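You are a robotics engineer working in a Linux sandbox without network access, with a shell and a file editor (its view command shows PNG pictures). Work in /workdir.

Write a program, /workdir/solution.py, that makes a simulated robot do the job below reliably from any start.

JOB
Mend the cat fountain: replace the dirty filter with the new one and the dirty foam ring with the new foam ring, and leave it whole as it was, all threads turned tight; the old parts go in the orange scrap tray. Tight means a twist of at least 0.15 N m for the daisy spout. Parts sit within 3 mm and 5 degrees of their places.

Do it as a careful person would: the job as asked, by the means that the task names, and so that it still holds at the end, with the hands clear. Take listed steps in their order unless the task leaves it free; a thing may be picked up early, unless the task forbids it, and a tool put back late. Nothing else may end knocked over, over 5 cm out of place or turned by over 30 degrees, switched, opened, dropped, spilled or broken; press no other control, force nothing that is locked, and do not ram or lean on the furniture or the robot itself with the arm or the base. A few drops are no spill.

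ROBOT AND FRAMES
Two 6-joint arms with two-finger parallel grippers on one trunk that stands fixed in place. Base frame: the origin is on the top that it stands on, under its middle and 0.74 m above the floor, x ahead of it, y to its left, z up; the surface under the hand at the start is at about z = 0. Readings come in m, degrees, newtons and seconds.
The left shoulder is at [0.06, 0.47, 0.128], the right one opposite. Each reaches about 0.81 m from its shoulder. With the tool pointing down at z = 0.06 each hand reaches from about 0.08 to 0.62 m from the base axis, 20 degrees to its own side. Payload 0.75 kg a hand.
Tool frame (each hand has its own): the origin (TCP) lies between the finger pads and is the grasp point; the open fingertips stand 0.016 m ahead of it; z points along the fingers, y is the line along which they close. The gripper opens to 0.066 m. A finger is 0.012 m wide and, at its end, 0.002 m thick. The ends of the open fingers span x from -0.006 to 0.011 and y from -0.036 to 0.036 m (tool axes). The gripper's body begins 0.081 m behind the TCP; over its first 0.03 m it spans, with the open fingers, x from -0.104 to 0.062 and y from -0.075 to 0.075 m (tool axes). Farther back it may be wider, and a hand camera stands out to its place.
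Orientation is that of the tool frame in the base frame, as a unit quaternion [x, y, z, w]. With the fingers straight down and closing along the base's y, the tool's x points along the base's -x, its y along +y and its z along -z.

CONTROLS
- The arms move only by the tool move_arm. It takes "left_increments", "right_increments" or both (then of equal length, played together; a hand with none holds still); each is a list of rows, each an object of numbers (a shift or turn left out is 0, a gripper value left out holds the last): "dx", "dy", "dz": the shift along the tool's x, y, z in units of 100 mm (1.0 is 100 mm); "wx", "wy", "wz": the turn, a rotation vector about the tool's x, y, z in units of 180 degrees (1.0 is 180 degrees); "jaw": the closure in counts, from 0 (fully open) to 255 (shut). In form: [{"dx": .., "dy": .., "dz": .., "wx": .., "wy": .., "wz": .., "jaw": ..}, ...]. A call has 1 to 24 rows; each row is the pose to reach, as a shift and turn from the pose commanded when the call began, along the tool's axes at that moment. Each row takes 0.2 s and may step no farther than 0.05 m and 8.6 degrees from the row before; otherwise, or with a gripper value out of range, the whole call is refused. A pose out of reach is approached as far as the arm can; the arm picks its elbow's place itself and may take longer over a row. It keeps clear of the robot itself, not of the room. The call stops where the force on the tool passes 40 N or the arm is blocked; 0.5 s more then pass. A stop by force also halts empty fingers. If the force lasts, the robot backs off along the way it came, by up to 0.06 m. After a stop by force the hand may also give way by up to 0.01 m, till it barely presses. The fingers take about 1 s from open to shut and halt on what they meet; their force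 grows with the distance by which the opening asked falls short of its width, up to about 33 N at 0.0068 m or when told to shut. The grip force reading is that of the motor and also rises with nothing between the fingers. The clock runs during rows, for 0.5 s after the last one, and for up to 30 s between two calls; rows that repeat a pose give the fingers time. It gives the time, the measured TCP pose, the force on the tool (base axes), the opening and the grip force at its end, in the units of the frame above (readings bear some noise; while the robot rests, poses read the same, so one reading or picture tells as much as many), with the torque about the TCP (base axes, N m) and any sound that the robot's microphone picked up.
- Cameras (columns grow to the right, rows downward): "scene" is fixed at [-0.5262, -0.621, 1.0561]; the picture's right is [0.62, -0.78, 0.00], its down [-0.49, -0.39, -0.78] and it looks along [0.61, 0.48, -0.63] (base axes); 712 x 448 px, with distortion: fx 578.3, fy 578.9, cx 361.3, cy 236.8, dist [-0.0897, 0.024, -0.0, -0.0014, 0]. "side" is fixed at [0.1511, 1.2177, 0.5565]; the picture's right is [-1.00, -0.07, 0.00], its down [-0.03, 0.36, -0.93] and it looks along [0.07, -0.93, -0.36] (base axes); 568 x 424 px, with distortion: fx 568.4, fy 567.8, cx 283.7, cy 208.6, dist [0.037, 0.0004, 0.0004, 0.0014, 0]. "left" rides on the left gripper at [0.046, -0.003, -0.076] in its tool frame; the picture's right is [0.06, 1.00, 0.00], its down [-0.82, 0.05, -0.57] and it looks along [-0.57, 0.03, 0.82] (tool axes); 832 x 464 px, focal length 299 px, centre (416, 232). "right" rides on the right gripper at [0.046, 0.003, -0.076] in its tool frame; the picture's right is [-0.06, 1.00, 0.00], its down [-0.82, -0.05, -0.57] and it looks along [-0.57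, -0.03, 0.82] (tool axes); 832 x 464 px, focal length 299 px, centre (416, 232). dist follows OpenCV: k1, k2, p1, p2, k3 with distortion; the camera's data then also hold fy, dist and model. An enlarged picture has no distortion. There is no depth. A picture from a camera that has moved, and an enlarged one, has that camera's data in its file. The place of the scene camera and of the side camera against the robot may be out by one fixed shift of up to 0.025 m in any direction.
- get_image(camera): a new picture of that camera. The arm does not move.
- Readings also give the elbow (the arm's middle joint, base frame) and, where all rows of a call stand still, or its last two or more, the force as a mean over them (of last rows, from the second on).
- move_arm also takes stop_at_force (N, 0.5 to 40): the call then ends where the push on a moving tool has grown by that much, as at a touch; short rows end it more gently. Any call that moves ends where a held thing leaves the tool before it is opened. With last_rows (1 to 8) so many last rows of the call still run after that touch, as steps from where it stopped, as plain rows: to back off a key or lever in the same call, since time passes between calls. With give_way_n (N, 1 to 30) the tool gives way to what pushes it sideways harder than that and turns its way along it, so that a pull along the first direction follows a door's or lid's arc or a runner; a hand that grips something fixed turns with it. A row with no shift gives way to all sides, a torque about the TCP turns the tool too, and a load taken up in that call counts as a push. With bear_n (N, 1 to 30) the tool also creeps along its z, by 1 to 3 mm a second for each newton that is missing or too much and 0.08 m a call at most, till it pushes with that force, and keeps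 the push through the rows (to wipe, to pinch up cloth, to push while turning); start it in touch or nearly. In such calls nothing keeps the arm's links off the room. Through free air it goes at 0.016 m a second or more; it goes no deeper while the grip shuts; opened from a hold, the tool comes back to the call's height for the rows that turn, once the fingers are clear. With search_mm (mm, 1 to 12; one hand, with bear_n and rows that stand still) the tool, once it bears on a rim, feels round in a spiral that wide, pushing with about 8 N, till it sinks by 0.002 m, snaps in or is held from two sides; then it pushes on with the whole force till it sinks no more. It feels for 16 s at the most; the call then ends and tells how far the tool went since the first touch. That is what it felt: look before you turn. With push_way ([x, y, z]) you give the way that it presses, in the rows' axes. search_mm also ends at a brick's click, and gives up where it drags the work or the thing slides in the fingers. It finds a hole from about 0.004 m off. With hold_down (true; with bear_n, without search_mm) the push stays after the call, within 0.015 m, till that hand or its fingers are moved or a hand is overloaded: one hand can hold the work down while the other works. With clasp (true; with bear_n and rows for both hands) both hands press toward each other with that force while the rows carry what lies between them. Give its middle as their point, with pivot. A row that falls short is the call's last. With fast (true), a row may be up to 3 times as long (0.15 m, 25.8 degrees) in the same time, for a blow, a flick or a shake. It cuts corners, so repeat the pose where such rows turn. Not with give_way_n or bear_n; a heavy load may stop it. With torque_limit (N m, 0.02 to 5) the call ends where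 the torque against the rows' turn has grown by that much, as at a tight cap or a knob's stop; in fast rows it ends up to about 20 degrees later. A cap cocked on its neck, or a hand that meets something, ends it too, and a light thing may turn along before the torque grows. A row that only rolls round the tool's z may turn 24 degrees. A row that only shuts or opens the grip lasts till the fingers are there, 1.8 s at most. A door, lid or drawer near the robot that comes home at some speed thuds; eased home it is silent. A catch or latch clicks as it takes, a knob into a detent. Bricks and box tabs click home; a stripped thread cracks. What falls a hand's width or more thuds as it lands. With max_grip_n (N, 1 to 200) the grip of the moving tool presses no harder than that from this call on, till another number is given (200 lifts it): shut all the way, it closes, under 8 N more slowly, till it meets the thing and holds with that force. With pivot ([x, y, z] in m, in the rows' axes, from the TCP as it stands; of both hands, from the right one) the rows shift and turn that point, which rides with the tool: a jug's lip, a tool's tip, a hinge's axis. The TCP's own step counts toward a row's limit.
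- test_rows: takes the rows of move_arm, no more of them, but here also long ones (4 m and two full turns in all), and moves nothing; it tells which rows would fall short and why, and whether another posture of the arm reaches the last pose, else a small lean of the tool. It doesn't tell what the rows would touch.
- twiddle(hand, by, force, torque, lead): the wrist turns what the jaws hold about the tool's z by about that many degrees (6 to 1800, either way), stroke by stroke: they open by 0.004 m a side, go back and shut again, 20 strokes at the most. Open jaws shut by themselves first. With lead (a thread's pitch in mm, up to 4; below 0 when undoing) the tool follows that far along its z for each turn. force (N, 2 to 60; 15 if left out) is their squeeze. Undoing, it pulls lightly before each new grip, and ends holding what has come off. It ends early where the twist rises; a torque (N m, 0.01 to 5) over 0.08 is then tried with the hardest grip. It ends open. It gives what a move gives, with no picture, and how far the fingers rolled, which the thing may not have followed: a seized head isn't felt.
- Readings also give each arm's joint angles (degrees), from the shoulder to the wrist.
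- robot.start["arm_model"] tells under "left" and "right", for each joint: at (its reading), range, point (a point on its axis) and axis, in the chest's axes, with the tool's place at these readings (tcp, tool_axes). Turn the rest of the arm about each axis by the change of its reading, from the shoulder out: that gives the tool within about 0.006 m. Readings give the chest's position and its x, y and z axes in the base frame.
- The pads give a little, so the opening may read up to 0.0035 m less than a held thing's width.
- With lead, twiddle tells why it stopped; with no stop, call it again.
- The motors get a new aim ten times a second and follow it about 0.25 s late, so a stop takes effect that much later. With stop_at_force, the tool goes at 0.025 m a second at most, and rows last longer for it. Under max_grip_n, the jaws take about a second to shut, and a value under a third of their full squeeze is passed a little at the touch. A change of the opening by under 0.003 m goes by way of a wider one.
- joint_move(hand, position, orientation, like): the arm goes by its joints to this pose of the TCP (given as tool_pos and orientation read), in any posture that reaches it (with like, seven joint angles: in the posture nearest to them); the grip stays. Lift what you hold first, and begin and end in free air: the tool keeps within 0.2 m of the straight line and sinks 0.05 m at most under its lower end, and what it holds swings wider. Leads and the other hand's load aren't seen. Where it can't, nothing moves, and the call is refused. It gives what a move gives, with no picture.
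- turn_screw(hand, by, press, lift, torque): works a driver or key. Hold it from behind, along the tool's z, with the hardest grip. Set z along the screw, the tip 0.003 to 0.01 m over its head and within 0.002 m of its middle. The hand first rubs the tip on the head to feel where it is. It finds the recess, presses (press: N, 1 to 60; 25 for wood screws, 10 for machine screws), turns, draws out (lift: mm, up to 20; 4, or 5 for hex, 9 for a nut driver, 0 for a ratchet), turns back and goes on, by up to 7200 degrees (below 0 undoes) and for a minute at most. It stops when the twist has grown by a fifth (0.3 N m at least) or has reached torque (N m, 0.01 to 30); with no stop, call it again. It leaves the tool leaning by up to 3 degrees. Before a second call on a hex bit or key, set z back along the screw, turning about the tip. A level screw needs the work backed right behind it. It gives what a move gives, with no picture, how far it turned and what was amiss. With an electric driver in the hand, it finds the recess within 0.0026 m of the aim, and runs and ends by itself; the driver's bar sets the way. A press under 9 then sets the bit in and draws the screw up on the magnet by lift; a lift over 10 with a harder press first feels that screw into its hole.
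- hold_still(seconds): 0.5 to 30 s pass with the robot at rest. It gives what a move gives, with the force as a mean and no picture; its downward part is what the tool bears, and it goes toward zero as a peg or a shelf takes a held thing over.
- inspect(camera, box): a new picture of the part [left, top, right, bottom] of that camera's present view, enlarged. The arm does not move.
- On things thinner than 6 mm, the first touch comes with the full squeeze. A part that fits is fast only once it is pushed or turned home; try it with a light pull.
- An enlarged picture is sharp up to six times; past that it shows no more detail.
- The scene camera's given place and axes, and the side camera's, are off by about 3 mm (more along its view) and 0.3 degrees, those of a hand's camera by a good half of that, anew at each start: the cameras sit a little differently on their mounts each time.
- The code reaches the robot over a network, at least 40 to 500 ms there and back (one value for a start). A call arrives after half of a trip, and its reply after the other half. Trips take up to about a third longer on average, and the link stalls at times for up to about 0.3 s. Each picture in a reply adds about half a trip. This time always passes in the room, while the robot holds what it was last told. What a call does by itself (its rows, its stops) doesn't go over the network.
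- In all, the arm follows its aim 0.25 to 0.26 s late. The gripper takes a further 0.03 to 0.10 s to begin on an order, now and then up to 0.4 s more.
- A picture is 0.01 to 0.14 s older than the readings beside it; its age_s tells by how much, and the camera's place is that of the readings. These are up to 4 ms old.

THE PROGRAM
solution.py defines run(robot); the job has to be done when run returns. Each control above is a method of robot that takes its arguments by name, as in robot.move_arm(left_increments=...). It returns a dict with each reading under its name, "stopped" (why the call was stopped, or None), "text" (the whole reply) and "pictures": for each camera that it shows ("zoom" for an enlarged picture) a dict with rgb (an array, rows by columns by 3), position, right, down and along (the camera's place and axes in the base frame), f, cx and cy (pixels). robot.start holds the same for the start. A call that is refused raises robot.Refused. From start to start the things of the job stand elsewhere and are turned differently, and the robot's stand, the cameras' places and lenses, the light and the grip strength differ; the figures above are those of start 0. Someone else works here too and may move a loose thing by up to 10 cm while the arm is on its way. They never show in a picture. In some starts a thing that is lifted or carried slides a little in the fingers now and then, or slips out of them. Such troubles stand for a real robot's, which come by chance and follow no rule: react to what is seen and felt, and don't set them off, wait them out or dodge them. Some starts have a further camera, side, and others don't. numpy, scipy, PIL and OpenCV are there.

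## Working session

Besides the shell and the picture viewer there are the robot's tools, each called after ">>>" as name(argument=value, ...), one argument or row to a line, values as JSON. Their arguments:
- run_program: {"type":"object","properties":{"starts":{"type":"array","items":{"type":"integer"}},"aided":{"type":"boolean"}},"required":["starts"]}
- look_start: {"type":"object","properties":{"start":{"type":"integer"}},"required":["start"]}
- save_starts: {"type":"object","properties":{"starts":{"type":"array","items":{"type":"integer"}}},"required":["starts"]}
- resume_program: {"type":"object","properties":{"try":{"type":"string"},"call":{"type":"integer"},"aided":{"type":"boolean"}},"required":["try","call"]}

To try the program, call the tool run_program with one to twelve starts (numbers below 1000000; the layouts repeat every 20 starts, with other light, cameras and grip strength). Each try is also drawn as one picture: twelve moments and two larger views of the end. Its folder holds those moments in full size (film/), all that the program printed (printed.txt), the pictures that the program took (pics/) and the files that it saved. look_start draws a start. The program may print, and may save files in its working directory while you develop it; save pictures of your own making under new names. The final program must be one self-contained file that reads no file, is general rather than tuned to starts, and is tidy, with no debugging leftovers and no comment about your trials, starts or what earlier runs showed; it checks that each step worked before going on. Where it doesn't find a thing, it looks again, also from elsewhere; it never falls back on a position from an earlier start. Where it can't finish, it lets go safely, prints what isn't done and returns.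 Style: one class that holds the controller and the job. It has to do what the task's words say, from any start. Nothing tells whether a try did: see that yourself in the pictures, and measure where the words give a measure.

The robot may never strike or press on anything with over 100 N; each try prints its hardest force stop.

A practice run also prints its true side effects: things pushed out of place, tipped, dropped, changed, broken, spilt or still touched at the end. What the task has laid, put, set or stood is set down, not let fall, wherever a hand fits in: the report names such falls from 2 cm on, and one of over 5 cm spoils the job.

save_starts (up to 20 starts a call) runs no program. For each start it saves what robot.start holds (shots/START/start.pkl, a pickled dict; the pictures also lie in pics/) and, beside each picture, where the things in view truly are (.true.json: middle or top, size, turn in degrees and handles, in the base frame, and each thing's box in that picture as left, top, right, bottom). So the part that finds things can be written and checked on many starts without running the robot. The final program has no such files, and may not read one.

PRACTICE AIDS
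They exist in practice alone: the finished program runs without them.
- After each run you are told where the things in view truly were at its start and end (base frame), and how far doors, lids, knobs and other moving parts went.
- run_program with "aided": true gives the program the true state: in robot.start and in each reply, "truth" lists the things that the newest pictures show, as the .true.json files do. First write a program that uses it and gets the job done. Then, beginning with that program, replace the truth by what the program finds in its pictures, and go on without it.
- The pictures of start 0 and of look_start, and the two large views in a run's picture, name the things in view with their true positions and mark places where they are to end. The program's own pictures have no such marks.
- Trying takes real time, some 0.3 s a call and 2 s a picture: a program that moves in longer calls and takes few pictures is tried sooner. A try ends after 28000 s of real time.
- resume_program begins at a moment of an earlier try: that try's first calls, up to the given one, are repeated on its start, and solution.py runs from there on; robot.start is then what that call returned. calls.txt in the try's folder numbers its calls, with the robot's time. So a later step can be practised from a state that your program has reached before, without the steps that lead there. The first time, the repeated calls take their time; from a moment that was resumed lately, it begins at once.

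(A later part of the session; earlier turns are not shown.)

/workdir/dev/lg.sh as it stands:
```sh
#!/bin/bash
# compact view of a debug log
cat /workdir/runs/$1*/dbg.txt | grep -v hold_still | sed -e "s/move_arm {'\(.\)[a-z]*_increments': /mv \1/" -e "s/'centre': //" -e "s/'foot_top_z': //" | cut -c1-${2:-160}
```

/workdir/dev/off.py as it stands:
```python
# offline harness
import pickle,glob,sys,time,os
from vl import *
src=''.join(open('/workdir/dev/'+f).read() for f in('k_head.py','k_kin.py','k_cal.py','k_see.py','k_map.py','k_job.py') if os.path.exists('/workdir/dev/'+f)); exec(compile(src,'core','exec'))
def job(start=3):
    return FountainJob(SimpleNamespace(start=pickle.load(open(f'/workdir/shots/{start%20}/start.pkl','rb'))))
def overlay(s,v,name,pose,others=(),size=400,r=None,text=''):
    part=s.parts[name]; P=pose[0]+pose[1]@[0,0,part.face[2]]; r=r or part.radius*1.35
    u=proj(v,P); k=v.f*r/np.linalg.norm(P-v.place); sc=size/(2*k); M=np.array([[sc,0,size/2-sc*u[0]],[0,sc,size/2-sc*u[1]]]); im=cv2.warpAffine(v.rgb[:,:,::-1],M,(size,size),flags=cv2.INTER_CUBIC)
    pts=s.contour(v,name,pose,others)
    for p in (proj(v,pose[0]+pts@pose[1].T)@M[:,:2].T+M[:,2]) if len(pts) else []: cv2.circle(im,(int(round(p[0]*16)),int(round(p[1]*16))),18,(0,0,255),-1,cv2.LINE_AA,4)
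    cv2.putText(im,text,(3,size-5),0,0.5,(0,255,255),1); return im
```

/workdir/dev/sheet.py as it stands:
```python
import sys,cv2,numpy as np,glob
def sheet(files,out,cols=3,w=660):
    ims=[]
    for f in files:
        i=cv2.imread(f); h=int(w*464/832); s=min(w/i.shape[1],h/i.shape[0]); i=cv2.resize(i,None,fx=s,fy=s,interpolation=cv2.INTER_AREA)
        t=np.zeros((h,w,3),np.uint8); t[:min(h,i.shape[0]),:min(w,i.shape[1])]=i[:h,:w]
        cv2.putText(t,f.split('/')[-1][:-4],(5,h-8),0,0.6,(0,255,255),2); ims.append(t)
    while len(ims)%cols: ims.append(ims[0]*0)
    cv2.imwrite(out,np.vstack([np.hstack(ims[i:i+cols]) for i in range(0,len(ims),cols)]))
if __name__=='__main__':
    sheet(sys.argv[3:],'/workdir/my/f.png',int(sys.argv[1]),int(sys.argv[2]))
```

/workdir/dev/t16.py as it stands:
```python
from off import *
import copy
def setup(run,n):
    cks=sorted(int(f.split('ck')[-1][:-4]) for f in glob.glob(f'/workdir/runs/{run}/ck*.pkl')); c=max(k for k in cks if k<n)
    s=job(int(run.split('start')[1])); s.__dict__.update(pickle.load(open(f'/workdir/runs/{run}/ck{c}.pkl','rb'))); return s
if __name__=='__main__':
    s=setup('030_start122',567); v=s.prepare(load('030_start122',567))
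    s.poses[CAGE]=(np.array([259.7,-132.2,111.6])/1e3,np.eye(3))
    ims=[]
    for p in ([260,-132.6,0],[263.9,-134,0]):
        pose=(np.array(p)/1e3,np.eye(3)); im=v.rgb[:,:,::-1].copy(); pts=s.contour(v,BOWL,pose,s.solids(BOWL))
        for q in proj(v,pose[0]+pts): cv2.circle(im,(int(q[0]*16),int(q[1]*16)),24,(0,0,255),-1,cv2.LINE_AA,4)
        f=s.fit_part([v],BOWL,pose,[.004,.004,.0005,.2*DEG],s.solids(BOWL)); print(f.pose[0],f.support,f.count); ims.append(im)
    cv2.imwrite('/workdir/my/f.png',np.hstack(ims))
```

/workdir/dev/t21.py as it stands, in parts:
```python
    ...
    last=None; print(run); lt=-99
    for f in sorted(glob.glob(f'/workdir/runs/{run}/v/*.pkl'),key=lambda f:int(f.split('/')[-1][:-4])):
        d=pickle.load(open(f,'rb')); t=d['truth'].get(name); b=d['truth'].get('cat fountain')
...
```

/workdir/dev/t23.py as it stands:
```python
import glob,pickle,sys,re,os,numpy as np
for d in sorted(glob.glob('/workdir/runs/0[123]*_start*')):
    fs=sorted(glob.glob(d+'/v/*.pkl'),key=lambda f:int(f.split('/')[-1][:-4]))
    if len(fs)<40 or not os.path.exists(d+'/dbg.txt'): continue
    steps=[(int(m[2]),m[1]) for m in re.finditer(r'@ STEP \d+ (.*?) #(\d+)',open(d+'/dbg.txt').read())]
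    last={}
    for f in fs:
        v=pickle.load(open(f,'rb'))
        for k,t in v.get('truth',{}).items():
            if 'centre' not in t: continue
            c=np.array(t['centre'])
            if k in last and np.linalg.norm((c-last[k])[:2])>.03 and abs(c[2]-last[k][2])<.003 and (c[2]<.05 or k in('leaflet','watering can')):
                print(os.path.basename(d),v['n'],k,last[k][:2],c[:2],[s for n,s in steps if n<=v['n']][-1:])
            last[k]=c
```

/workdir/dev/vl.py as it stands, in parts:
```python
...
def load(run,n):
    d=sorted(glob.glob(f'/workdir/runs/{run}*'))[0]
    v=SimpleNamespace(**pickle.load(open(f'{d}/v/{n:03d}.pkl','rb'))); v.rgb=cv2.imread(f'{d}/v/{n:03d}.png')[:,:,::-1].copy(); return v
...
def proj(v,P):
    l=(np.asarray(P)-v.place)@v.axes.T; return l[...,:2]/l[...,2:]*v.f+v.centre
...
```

>>> run_program(
  starts=[303,310,107,317],
  aided=true,
)

```text
start 303: the program ran to its end; ended at 1565 s after 956 calls; force stops 0; side effects: none; picture: runs/038_start303/film.png
truly, at the start (base frame, m): cat fountain middle [0.238, 0.094, 0.047], turned -87.0 degrees; new foam ring middle [0.076, 0.19, 0.009], turned -86.0 degrees; new filter middle [0.068, 0.289, 0.007], turned -86.0 degrees; drinking dish middle [0.238, 0.094, 0.084], turned -87.0 degrees; daisy spout middle [0.238, 0.094, 0.111], turned -87.0 degrees; orange scrap tray top [0.21, -0.26, 0.004], turned -90.0 degrees; leaflet middle [0.54, 0.017, 0.133], turned -102.0 degrees; orange scrap tray middle [0.21, -0.26, 0.013], turned -90.0 degrees
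truly, at the end (base frame, m): cat fountain middle [0.237, 0.093, 0.047], turned -87.0 degrees; new foam ring middle [0.076, 0.19, 0.009], turned -86.0 degrees; new filter middle [0.068, 0.289, 0.007], turned -86.0 degrees; filter cage middle [0.355, 0.489, 0.022], turned -72.0 degrees; drinking dish middle [0.277, 0.339, 0.02], turned -87.0 degrees; daisy spout middle [0.485, 0.441, 0.03], turned -28.0 degrees; dirty filter middle [0.237, 0.093, 0.055], turned -87.0 degrees; dirty foam ring middle [0.237, 0.093, 0.039], turned -87.0 degrees; orange scrap tray top [0.21, -0.26, 0.004], turned -90.0 degrees; small scrubbing brush middle [0.579, 0.503, 0.042], turned -75.0 degrees; orange scrap tray middle [0.21, -0.26, 0.013], turned -90.0 degrees; watering can middle [0.59, -0.46, 0.106], turned -90.0 degrees

start 310: the program ran to its end; ended at 1197 s after 863 calls; force stops 0; side effects: none; picture: runs/038_start310/film.png
truly, at the start (base frame, m): cat fountain middle [0.328, -0.033, 0.047], turned -101.0 degrees; new foam ring middle [0.192, 0.166, 0.009], turned -98.0 degrees; new filter middle [0.205, 0.265, 0.007], turned -98.0 degrees; drinking dish middle [0.328, -0.033, 0.084], turned -101.0 degrees; daisy spout middle [0.328, -0.033, 0.111], turned -101.0 degrees; orange scrap tray top [0.26, -0.26, 0.004], turned -90.0 degrees; orange scrap tray middle [0.26, -0.26, 0.013], turned -90.0 degrees; leaflet middle [0.593, 0.085, 0.133], turned -93.0 degrees
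truly, at the end (base frame, m): cat fountain middle [0.324, -0.035, 0.047], turned -99.0 degrees; new foam ring middle [0.192, 0.166, 0.009], turned -98.0 degrees; new filter middle [0.205, 0.265, 0.007], turned -98.0 degrees; filter cage middle [0.16, -0.105, 0.022], turned -97.0 degrees; drinking dish middle [0.335, -0.49, 0.02], turned -100.0 degrees; daisy spout middle [0.413, -0.188, 0.03], turned 126.0 degrees; dirty filter middle [0.324, -0.034, 0.055], turned -99.0 degrees; orange scrap tray top [0.26, -0.26, 0.004], turned -90.0 degrees; orange scrap tray middle [0.26, -0.26, 0.013], turned -90.0 degrees; small scrubbing brush middle [0.629, 0.503, 0.042], turned -75.0 degrees

start 107: the program ran to its end; ended at 1196 s after 830 calls; force stops 0; side effects: none; picture: runs/038_start107/film.png
truly, at the start (base frame, m): cat fountain middle [0.198, 0.106, 0.047], turned -129.0 degrees; new foam ring middle [0.233, 0.244, 0.009], turned -89.0 degrees; new filter middle [0.231, 0.344, 0.007], turned -89.0 degrees; drinking dish middle [0.198, 0.106, 0.084], turned -129.0 degrees; daisy spout middle [0.198, 0.106, 0.111], turned -129.0 degrees; orange scrap tray top [0.21, -0.21, 0.004], turned -90.0 degrees; leaflet middle [0.466, 0.162, 0.133], turned -86.0 degrees; orange scrap tray middle [0.21, -0.21, 0.013], turned -90.0 degrees; small scrubbing brush middle [0.579, 0.553, 0.042], turned -75.0 degrees
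truly, at the end (base frame, m): cat fountain middle [0.197, 0.108, 0.047], turned -130.0 degrees; new foam ring middle [0.233, 0.244, 0.009], turned -89.0 degrees; new filter middle [0.231, 0.344, 0.007], turned -89.0 degrees; filter cage middle [0.147, 0.281, 0.022], turned -132.0 degrees; drinking dish middle [0.307, 0.502, 0.02], turned -130.0 degrees; daisy spout middle [0.084, 0.22, 0.03], turned 93.0 degrees; dirty filter middle [0.197, 0.108, 0.055], turned -130.0 degrees; dirty foam ring middle [0.197, 0.108, 0.039], turned -130.0 degrees; orange scrap tray top [0.21, -0.21, 0.004], turned -90.0 degrees; leaflet middle [0.466, 0.162, 0.133], turned -86.0 degrees; watering can middle [0.59, -0.41, 0.106], turned -90.0 degrees; orange scrap tray middle [0.21, -0.21, 0.013], turned -90.0 degrees

start 317: the program ran to its end; ended at 1233 s after 826 calls; force stops 0; side effects: none; picture: runs/038_start317/film.png
truly, at the start (base frame, m): cat fountain middle [0.29, 0.15, 0.047], turned -26.0 degrees; new filter middle [0.223, 0.208, 0.015], turned -87.0 degrees; drinking dish middle [0.29, 0.15, 0.084], turned -26.0 degrees; daisy spout middle [0.29, 0.15, 0.111], turned -26.0 degrees; orange scrap tray top [0.26, -0.26, 0.004], turned -90.0 degrees; orange scrap tray middle [0.26, -0.26, 0.013], turned -90.0 degrees; leaflet middle [0.612, 0.037, 0.133], turned -89.0 degrees
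truly, at the end (base frame, m): cat fountain middle [0.288, 0.156, 0.047], turned -21.0 degrees; new foam ring middle [0.256, 0.109, 0.02], turned -78.0 degrees; new filter middle [0.212, 0.212, 0.067], turned -82.0 degrees; filter cage middle [0.117, 0.1, 0.022], turned -22.0 degrees; drinking dish middle [0.399, 0.37, 0.02], turned -21.0 degrees; daisy spout middle [0.126, 0.221, 0.03], turned -165.0 degrees; dirty filter middle [0.288, 0.155, 0.055], turned -22.0 degrees; dirty foam ring middle [0.288, 0.155, 0.039], turned -22.0 degrees; orange scrap tray top [0.26, -0.26, 0.004], turned -90.0 degrees; orange scrap tray middle [0.26, -0.26, 0.013], turned -90.0 degrees; watering can middle [0.64, -0.46, 0.106], turned -90.0 degrees
```

```bash
cd /workdir/runs; for r in 303 310 107 317; do echo == $r; grep -E '^@ ' 038_start$r/dbg.txt | grep -v CARRY | cut -c1-260; grep -c CARRY 038_start$r/dbg.txt; grep -E '~ held|in_hand' 038_start$r/dbg.txt | awk '/held/{n=substr($3,1,1); t=$(NF-2)} /in_hand/{gsub(/[][]/," "); printf "%s(%s,%s,%s|%s) ", n,$2,$3,$4,t} END{print ""}'; done
```

```text
== 303
@ TROUBLE in approach #282 Trouble('the daisy spout is no longer under the hand')
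@ lost daisy spout {'name': 'daisy spout', 'centre': [0.485, 0.441, 0.03], 'size': [0.056, 0.056, 0.059], 'yaw': -28.0, 'tilt': 180, 'foot_top_z': [0.0, 0.059]}
@ RETRY
@ TROUBLE in search #408 Trouble('the daisy spout is nowhere to be seen')
@ lost daisy spout {'name': 'daisy spout', 'centre': [0.485, 0.441, 0.03], 'size': [0.056, 0.056, 0.059], 'yaw': -28.0, 'tilt': 180, 'foot_top_z': [0.0, 0.059]}
@ RETRY
@ TROUBLE in search #532 Trouble('the daisy spout is nowhere to be seen')
@ lost daisy spout {'name': 'daisy spout', 'centre': [0.485, 0.441, 0.03], 'size': [0.056, 0.056, 0.059], 'yaw': -28.0, 'tilt': 180, 'foot_top_z': [0.0, 0.059]}
@ RETRY
@ TROUBLE in search #655 Trouble('the daisy spout is nowhere to be seen')
@ lost daisy spout {'name': 'daisy spout', 'centre': [0.485, 0.441, 0.03], 'size': [0.056, 0.056, 0.059], 'yaw': -28.0, 'tilt': 180, 'foot_top_z': [0.0, 0.059]}
@ RETRY
@ TROUBLE in search #780 Trouble('the daisy spout is nowhere to be seen')
@ lost daisy spout {'name': 'daisy spout', 'centre': [0.485, 0.441, 0.03], 'size': [0.056, 0.056, 0.059], 'yaw': -28.0, 'tilt': 180, 'foot_top_z': [0.0, 0.059]}
@ RETRY
@ TROUBLE in search #907 Trouble('the daisy spout is nowhere to be seen')
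@ lost daisy spout {'name': 'daisy spout', 'centre': [0.485, 0.441, 0.03], 'size': [0.056, 0.056, 0.059], 'yaw': -28.0, 'tilt': 180, 'foot_top_z': [0.0, 0.059]}
@ RETRY
12
d(-2.1,-0.9,54.|1) d(-2.,-0.9,53.9|1) d(-0.7,-0.9,37.2|1) d(-0.6,-0.9,37.2|1) c(-1.2,-0.9,48.3|0) c(-0.6,-0.8,49.6|1) c(0.2,-1.3,47.3|0) c(0.3,-1.2,47.3|1) c(-0.5,-1.3,47.6|1) c(-0.5,-1.3,47.7|1) c(-0.8,-1.5,51.9|1) c(-0.7,-1.5,51.8|1) c(-0.5,-1.2,47.3|0) c(-0.5,-1.2,47.3|1) c(-0.9,-0.9,47.4|2) c(-0.9,-0.9,47.4|1) c(-0.8,-1.4,47.9|0) c(-0.9,-1.4,48.1|1) 
== 310
12
d(-1.,-0.1,54.2|1) d(-1.1,-0.1,54.4|1) d(-0.8,-0.3,35.9|0) d(-0.8,-0.3,35.9|1) c(-2.8,-0.2,49.3|0) c(-3.2,-0.3,49.6|1) d(-1.,-0.3,52.7|0) d(-1.3,-0.3,53.3|1) c(-1.7,-0.3,47.1|0) c(-1.7,-0.3,47.1|1) d(-1.3,-0.1,50.9|0) d(-1.5,-0.1,51.3|0) c(-1.3,-0.5,49.3|1) c(-1.3,-0.5,49.3|0) d(-2.2,-0.1,54.2|0) d(-2.2,-0.1,54.1|1) c(-1.4,-0.5,47.3|1) c(-1.5,-0.5,47.4|1) d(-1.,-0.1,54.|0) d(-1.,-0.1,53.9|1) c(-1.8,-0.4,47.3|1) c(-1.9,-0.4,47.4|0) d(1.,-0.1,51.1|0) d(0.7,-0.1,51.6|1) c(-1.9,-0.3,47.3|0) c(-1.9,-0.3,47.3|1) d(-1.6,-0.3,54.1|1) d(-1.6,-0.3,54.|1) c(-1.4,-0.3,48.|0) c(-1.4,-0.3,47.9|0) 
== 107
12
d(1.1,0.8,53.2|0) d(1.1,0.8,53.|1) d(-0.1,0.9,36.7|0) d(-0.1,0.9,36.7|1) c(-0.8,1.,49.1|0) c(-0.8,1.,48.9|1) d(1.4,0.8,51.3|0) d(1.3,0.9,51.4|0) c(-0.3,0.8,47.2|0) c(-0.3,0.9,47.2|0) d(2.6,0.7,52.|1) d(2.5,0.8,52.2|1) c(-1.4,1.,46.8|1) c(-1.3,1.,47.|0) d(2.7,0.9,52.8|1) d(2.5,0.9,53.1|1) c(0.1,0.9,47.1|0) c(0.1,0.9,47.3|0) d(2.2,0.8,53.5|0) d(2.3,0.8,53.3|0) c(-0.2,0.8,48.6|0) c(-0.2,0.8,48.6|0) d(1.4,0.9,53.9|1) d(1.5,0.9,53.7|1) c(-0.3,0.8,47.6|0) c(-0.2,0.8,47.8|0) d(2.7,0.7,52.1|1) d(2.5,0.7,52.3|1) c(-0.5,0.9,46.9|0) c(-0.5,1.,47.1|0) 
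== 317
12
d(2.2,-0.2,54.4|0) d(1.9,-0.2,54.9|0) d(2.3,-0.6,37.6|3) d(2.3,-0.6,37.6|1) c(-1.3,-0.3,48.5|1) c(-1.4,0.,48.4|1) d(0.9,-0.2,53.3|1) d(1.1,-0.2,53.|1) c(1.4,-0.1,47.3|0) c(1.4,-0.,47.3|1) d(1.4,-0.2,54.2|1) d(1.5,-0.2,53.9|1) c(0.6,0.,46.8|0) c(0.6,0.,46.8|0) d(1.6,-0.2,51.3|1) d(1.5,-0.2,51.4|1) c(1.8,0.,48.2|0) c(1.9,0.1,48.2|1) d(1.2,-0.2,53.9|1) d(1.4,-0.2,53.7|0) c(0.7,-0.,47.2|0) c(0.8,-0.,47.|1) d(0.9,-0.1,53.4|2) d(1.1,-0.2,53.|2) c(0.5,-0.,46.8|1) c(0.4,0.,47.1|1) d(0.9,-0.3,52.1|1) d(1.2,-0.2,51.6|0) c(0.3,-0.2,46.8|0) c(0.2,-0.1,47.1|0) 
```

```bash
cd /workdir/dev; ./lg.sh 038_start303 170 | awk '/CARRY 0/{f=1} f' | head -48; python t23.py 038 2>&1 | tail
```

```text
@ CARRY 0 daisy spout #272
> pick left daisy spout t=438
> approach left daisy spout t=438
#273 t=439 mv l2, 'max_grip_n': 200} p [331.4 501.7 138. ] tilt [0.8 0. ] yaw -65 F [4.0, 0.3, -3.8] Mz 0.0 gap 65.9 0.1 
  easiest left daisy spout [422. 418.  54.] yaw -203 z [ 0.  0. -1.] crowd 0.00
#274 t=446 mv l23} p [388.6 447.9 136.9] tilt [0.7 0.9] yaw 76 F [-9.7, 0.7, -2.0] Mz 0.01 gap 65.9 0.1 
#275 t=449 mv l14} p [421.3 417.6 135.7] tilt [-0.1  0.3] yaw -204 F [-10.7, 2.1, -3.0] Mz -0.02 gap 65.9 0.2 
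#277 look left
  fit daisy spout 1 1 ('sup 0.88 n 48 like 0.84', [421.9, 417.7, 0.0], '0.1')
  ~ see True daisy spout [421.9 417.7   0. ] lean 0.1 err [-5.1  0.7  0. ] true tilt 0 yaw -151.0
#278 t=451 mv l1} p [421.7 418.5 135. ] tilt [0.  0.1] yaw -203 F [11.9, -2.2, 2.1] Mz -0.02 gap 65.9 0.1 
#279 t=452 mv l2, 'max_grip_n': 200} p [421.5 418.7 135. ] tilt [0.  0.1] yaw -203 F [10.8, -1.4, 0.9] Mz -0.05 gap 65.9 0.1 
#280 t=456 mv l12} p [421.7 417.7  88. ] tilt [-0.5  0.4] yaw -203 F [2.3, 0.7, -3.2] Mz -0.01 gap 65.9 0.0 
#282 look left
  fit daisy spout 2 1 None
  ~ see False daisy spout [421.9 417.7   0. ] lean 0.1 err [-63.1 -23.3   0. ] true tilt 180 yaw -28.0
@ TROUBLE in approach #282 Trouble('the daisy spout is no longer under the hand')
#284 look left
#286 look right
   truth daisy spout {[0.485, 0.441, 0.03], 'size': [0.056, 0.056, 0.059], 'yaw': -28.0, 'tilt': 180, [0.0, 0.059]}
@ lost daisy spout {'name': 'daisy spout', [0.485, 0.441, 0.03], 'size': [0.056, 0.056, 0.059], 'yaw': -28.0, 'tilt': 180, [0.0, 0.059]}
CHECKPOINT 286 lost
@ RETRY
#287 t=461 mv l2, 'max_grip_n': 200} p [422.  417.4  88.7] tilt [-0.3  0.3] yaw -203 F [2.1, 1.2, -1.3] Mz -0.01 gap 65.9 0.0 
#288 t=463 mv l5} p [421.8 418.  135.5] tilt [-0.   0.4] yaw -203 F [0.3, -0.6, -7.3] Mz 0.03 gap 65.9 0.2 
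@ CARRY 1 cage #288
> pick left cage t=463
> approach left cage t=463
#289 t=464 mv l2, 'max_grip_n': 200} p [422.1 418.  136. ] tilt [0.1 0.4] yaw -203 F [1.5, -0.6, -7.1] Mz -0.03 gap 65.9 0.1 
  easiest left cage [332. 500.  47.] yaw 6 z [ 0.  0. -1.] crowd 0.00
#290 t=470 mv l23} p [336.9 494.6 136.8] tilt [ 0.4 -0.2] yaw 16 F [12.2, 0.2, 1.3] Mz -0.01 gap 65.9 0.1 
#291 t=471 mv l3} p [329.7 500.  136.7] tilt [ 0.5 -0.2] yaw 6 F [11.8, 0.5, 2.3] Mz 0.05 gap 65.9 0.1 
#293 look left
  fit cage 1 1 ('sup 0.86 n 209 like 0.94', [333.7, 500.2, -2.8], '0.9')
  ~ see True cage [333.7 500.2  -2.8] lean 0.9 err [-3.3 -0.8 -2.8] true tilt 0 yaw -83.0
#294 t=473 mv l1} p [329.9 500.4 135.8] tilt [ 0.3 -0.1] yaw 6 F [-9.3, -0.4, -2.4] Mz -0.03 gap 65.9 0.1 
#295 t=475 mv l2, 'max_grip_n': 200} p [330.8 500.  136.3] tilt [ 0.4 -0.1] yaw 6 F [-8.7, -0.1, -3.5] Mz -0.03 gap 40.1 0.1 
#296 t=478 mv l13} p [332.1 499.7  71.2] tilt [ 0.1 -0.1] yaw 6 F [-3.0, -1.5, -5.1] Mz 0.02 gap 40.1 0.0 
#297 t=480 mv l8} p [334.  501.3  72.2] tilt [ 0.1 -0.1] yaw 6 F [5.4, -0.2, -2.6] Mz -0.03 gap 40.1 0.1 
#298 t=483 mv l8} p [333.1 499.7  71.7] tilt [0.5 0.1] yaw 6 F [-3.0, -1.5, -3.1] Mz 0.02 gap 40.1 0.0 
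#300 look left
  fit cage 2 1 ('sup 0.78 n 382 like 0.98', [333.7, 500.7, -1.7], '1.1')
  ~ see True cage [333.7 500.7  -1.7] lean 1.1 err [-3.3 -0.3 -1.7] true tilt 0 yaw -83.0
#301 t=486 mv l2} p [333.6 499.8  65.3] tilt [0.2 0.1] yaw 6 F [0.1, -0.5, 6.8] Mz -0.06 gap 40.1 0.1 
#302 t=486 mv l2} p [333.1 500.2  57.4] tilt [0.2 0.2] yaw 6 F [1.2, -0.5, 5.8] Mz -0.04 gap 40.1 0.0 
#303 t=488 mv l2} p [333.4 501.1  51.1] tilt [-0.2 -0.3] yaw 6 F [0.9, -0.6, 6.7] Mz -0.05 gap 40.1 0.0 
#304 t=488 mv l1} p [333.8 500.8  47.8] tilt [ 0.1 -0. ] yaw 6 F [0.1, 0.7, 6.2] Mz 0.04 gap 40.1 0.1 
  glide True [0.8 0.  0.4]
021_start3 588 new filter [0.068 0.289] [0.139 0.323] ['put on the new filter']
022_start19 365 new foam ring [0.298 0.17 ] [0.247 0.215] ['put on the new foam ring']
025_start111 548 drinking dish [0.326 0.303] [0.246 0.333] ['put on the drinking dish']
025_start112 318 dirty filter [0.233 0.02 ] [0.309 0.021] ['scrap the dirty filter']
025_start116 458 new foam ring [0.196 0.114] [0.225 0.091] ['put on the new foam ring']
030_start135 437 dirty foam ring [ 0.188 -0.011] [ 0.266 -0.064] ['scrap the dirty foam ring']
033_start200 406 new filter [0.217 0.347] [0.217 0.444] ['put on the new foam ring']
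035_start248 912 drinking dish [0.28  0.311] [0.246 0.384] ['put on the drinking dish']
035_start257 1197 new filter [ 0.116 -0.041] [0.104 0.011] ['put on the new filter']
038_start303 282 daisy spout [0.427 0.417] [0.485 0.441] []
```

```bash
cd /workdir/dev; ls ../runs/038_start303/v | sed -n '1,200p' | tr '\n' ' ' | grep -o '\(27[0-9]\|28[0-9]\|3[4-9][0-9]\)\.png' | tr '\n' ' '; R=../runs/038_start303/v; python sheet.py 2 830 $R/277.png $R/282.png $(ls $R/3[4-9]*.png | sed -n '2,5p')
```

```text
272.png 277.png 282.png 284.png 286.png 341.png 344.png 348.png 351.png 355.png 359.png 362.png 365.png 369.png 373.png 375.png 377.png 379.png 381.png 384.png 386.png 388.png 390.png 393.png 395.png 397.png 399.png 
```

View /workdir/my/f.png

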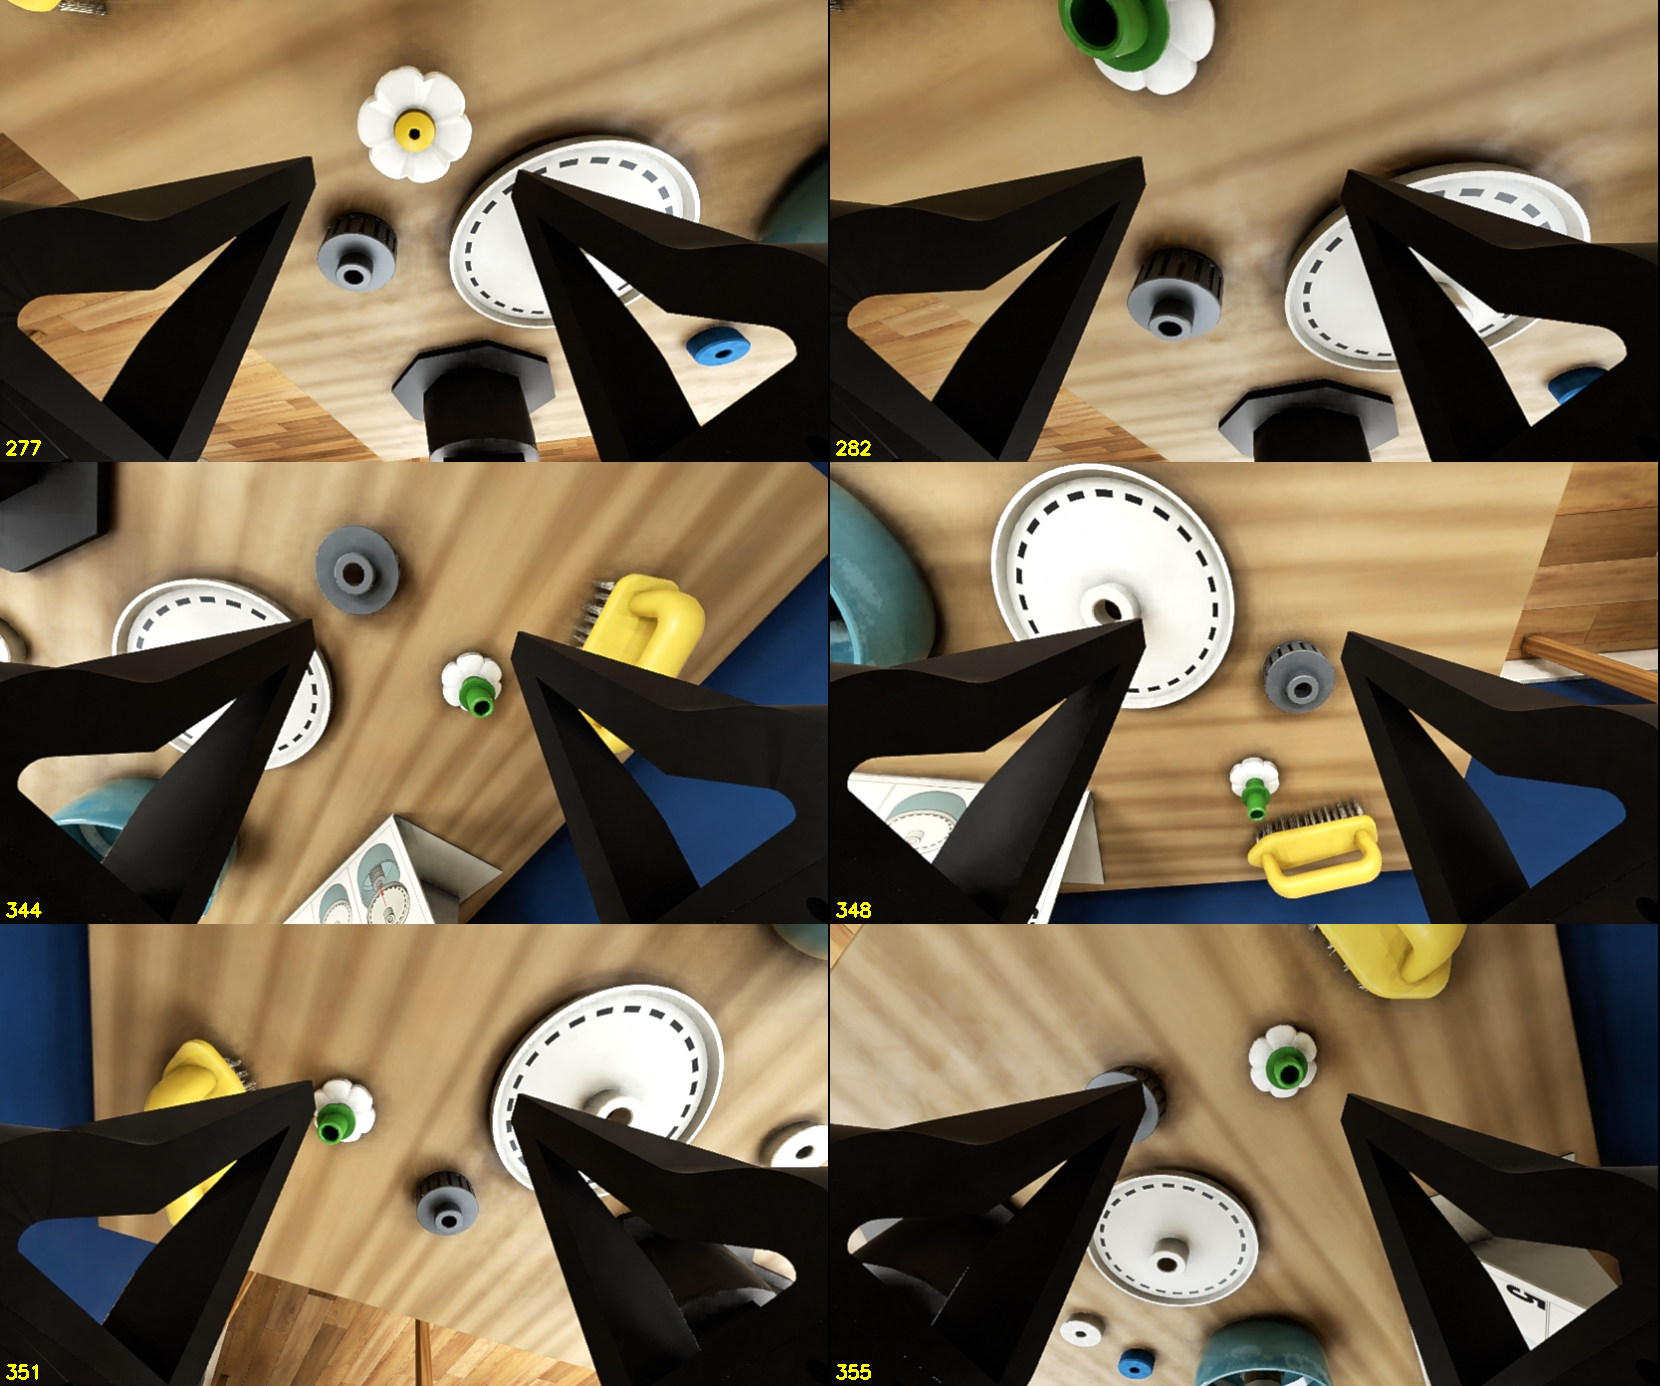

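```bash
cd /workdir/dev; cat vl.py | head -30; cat > t28.py <<'E'
from t16 import *
run='038_start303'; s=setup(run,300); T=np.array([.480,.441,0.0]); ims=[]
fs=sorted(int(f.split('/')[-1][:-4]) for f in glob.glob(f'/workdir/runs/{run}/v/*.pkl'))
C=[]
for n in fs:
    if n<282 or n>420: continue
    v=load(run,n); P=T+[0,0,.03]; u=proj(v,P); d=np.linalg.norm(P-v.place)
    if 40<u[0]<790 and 0<u[1]<420 and d<.42 and (P-v.place)@v.axes[2]>0: C.append((n,d,np.degrees(np.arccos((v.place-P)[2]/d))))
print([(n,round(d,2),round(a)) for n,d,a in C])
for n,d,a in C[:12]:
    v=load(run,n); P=T+[0,0,.03]; u=proj(v,P); k=v.f*.05/((P-v.place)@v.axes[2]); sc=400/(2*k); M=np.array([[sc,0,200-sc*u[0]],[0,sc,200-sc*u[1]]]); im=cv2.warpAffine(v.rgb[:,:,::-1],M,(400,400),flags=cv2.INTER_CUBIC); cv2.putText(im,'%d %.2f %.0f'%(n,d,a),(3,395),0,.5,(0,255,255)); ims.append(im)
while len(ims)%4: ims.append(ims[0]*0)
cv2.imwrite('/workdir/my/f.png',np.vstack([np.hstack(ims[i:i+4]) for i in range(0,len(ims),4)]))
E
python t28.py
```

```text
import pickle,cv2,numpy as np,glob
from types import SimpleNamespace
np.set_printoptions(precision=4,suppress=True,linewidth=200)
def load(run,n):
    d=sorted(glob.glob(f'/workdir/runs/{run}*'))[0]
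    v=SimpleNamespace(**pickle.load(open(f'{d}/v/{n:03d}.pkl','rb'))); v.rgb=cv2.imread(f'{d}/v/{n:03d}.png')[:,:,::-1].copy(); return v
def cam(v): return dict(C=v.place,Rc=v.axes,f=v.f,cx=v.centre[0]+.5,cy=v.centre[1]+.5,rgb=v.rgb)
def proj(v,P):
    l=(np.asarray(P)-v.place)@v.axes.T; return l[...,:2]/l[...,2:]*v.f+v.centre
def crop(v,P,r,size=480,circles=(),c=None):
    u=proj(v,P); k=v.f*r/np.linalg.norm(np.asarray(P)-v.place); s=size/(2*k)
    M=np.array([[s,0,size/2-s*u[0]],[0,s,size/2-s*u[1]]]); im=cv2.warpAffine(v.rgb[:,:,::-1],M,(size,size),flags=cv2.INTER_CUBIC)
    for q in circles:
        rr,z=q[:2]; cc=q[2] if len(q)>2 else (c if c is not None else P)
        a=np.arange(36)*np.pi/18; w=proj(v,np.c_[cc[0]+rr*np.cos(a),cc[1]+rr*np.sin(a),0*a+z])@M[:,:2].T+M[:,2]
        for p in w: cv2.circle(im,(int(round(p[0]*16)),int(round(p[1]*16))),16,(0,0,255),-1,cv2.LINE_AA,4)
    return im
def grid(ims,cols,out='/workdir/my/f.png'):
    ims=list(ims)
    while len(ims)%cols: ims.append(ims[0]*0)
    cv2.imwrite(out,np.vstack([np.hstack(ims[i:i+cols]) for i in range(0,len(ims),cols)]))
def scatter(x,y,c=None,title='',size=(300,300),xl=None,yl=None):
    x=np.asarray(x,float); y=np.asarray(y,float); W,H=size; im=np.full((H,W,3),255,np.uint8)
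    xl=xl or (x.min()-1e-6,x.max()+1e-6); yl=yl or (y.min()-1e-6,y.max()+1e-6)
    X=lambda v:int(20+(v-xl[0])/(xl[1]-xl[0])*(W-30)); Y=lambda v:int(H-20-(v-yl[0])/(yl[1]-yl[0])*(H-40))
    cv2.line(im,(X(0),0),(X(0),H),(200,200,200)); cv2.line(im,(0,Y(0)),(W,Y(0)),(200,200,200))
    for i in range(len(x)):
        k=0 if c is None else c[i]; cv2.circle(im,(X(x[i]),Y(y[i])),2,(int(max(0,-k)*255),int((1-abs(k))*160),int(max(0,k)*255)),-1)
    cv2.putText(im,title,(3,12),0,0.42,(0,0,0)); cv2.putText(im,'x %.3g..%.3g y %.3g..%.3g'%(*xl,*yl),(3,H-4),0,0.4,(0,0,0)); cv2.rectangle(im,(0,0),(W-1,H-1),(0,0,0)); return im
[(282, np.float64(0.14), 18), (284, np.float64(0.14), 18), (293, np.float64(0.27), 48), (300, np.float64(0.23), 60), (308, np.float64(0.28), 44), (311, np.float64(0.27), 41), (330, np.float64(0.25), 45), (334, np.float64(0.19), 16), (338, np.float64(0.28), 30), (341, np.float64(0.29), 35), (344, np.float64(0.27), 29), (348, np.float64(0.35), 46), (351, np.float64(0.26), 25), (355, np.float64(0.24), 12), (397, np.float64(0.41), 34), (399, np.float64(0.42), 36), (410, np.float64(0.41), 37), (418, np.float64(0.25), 45)]
```

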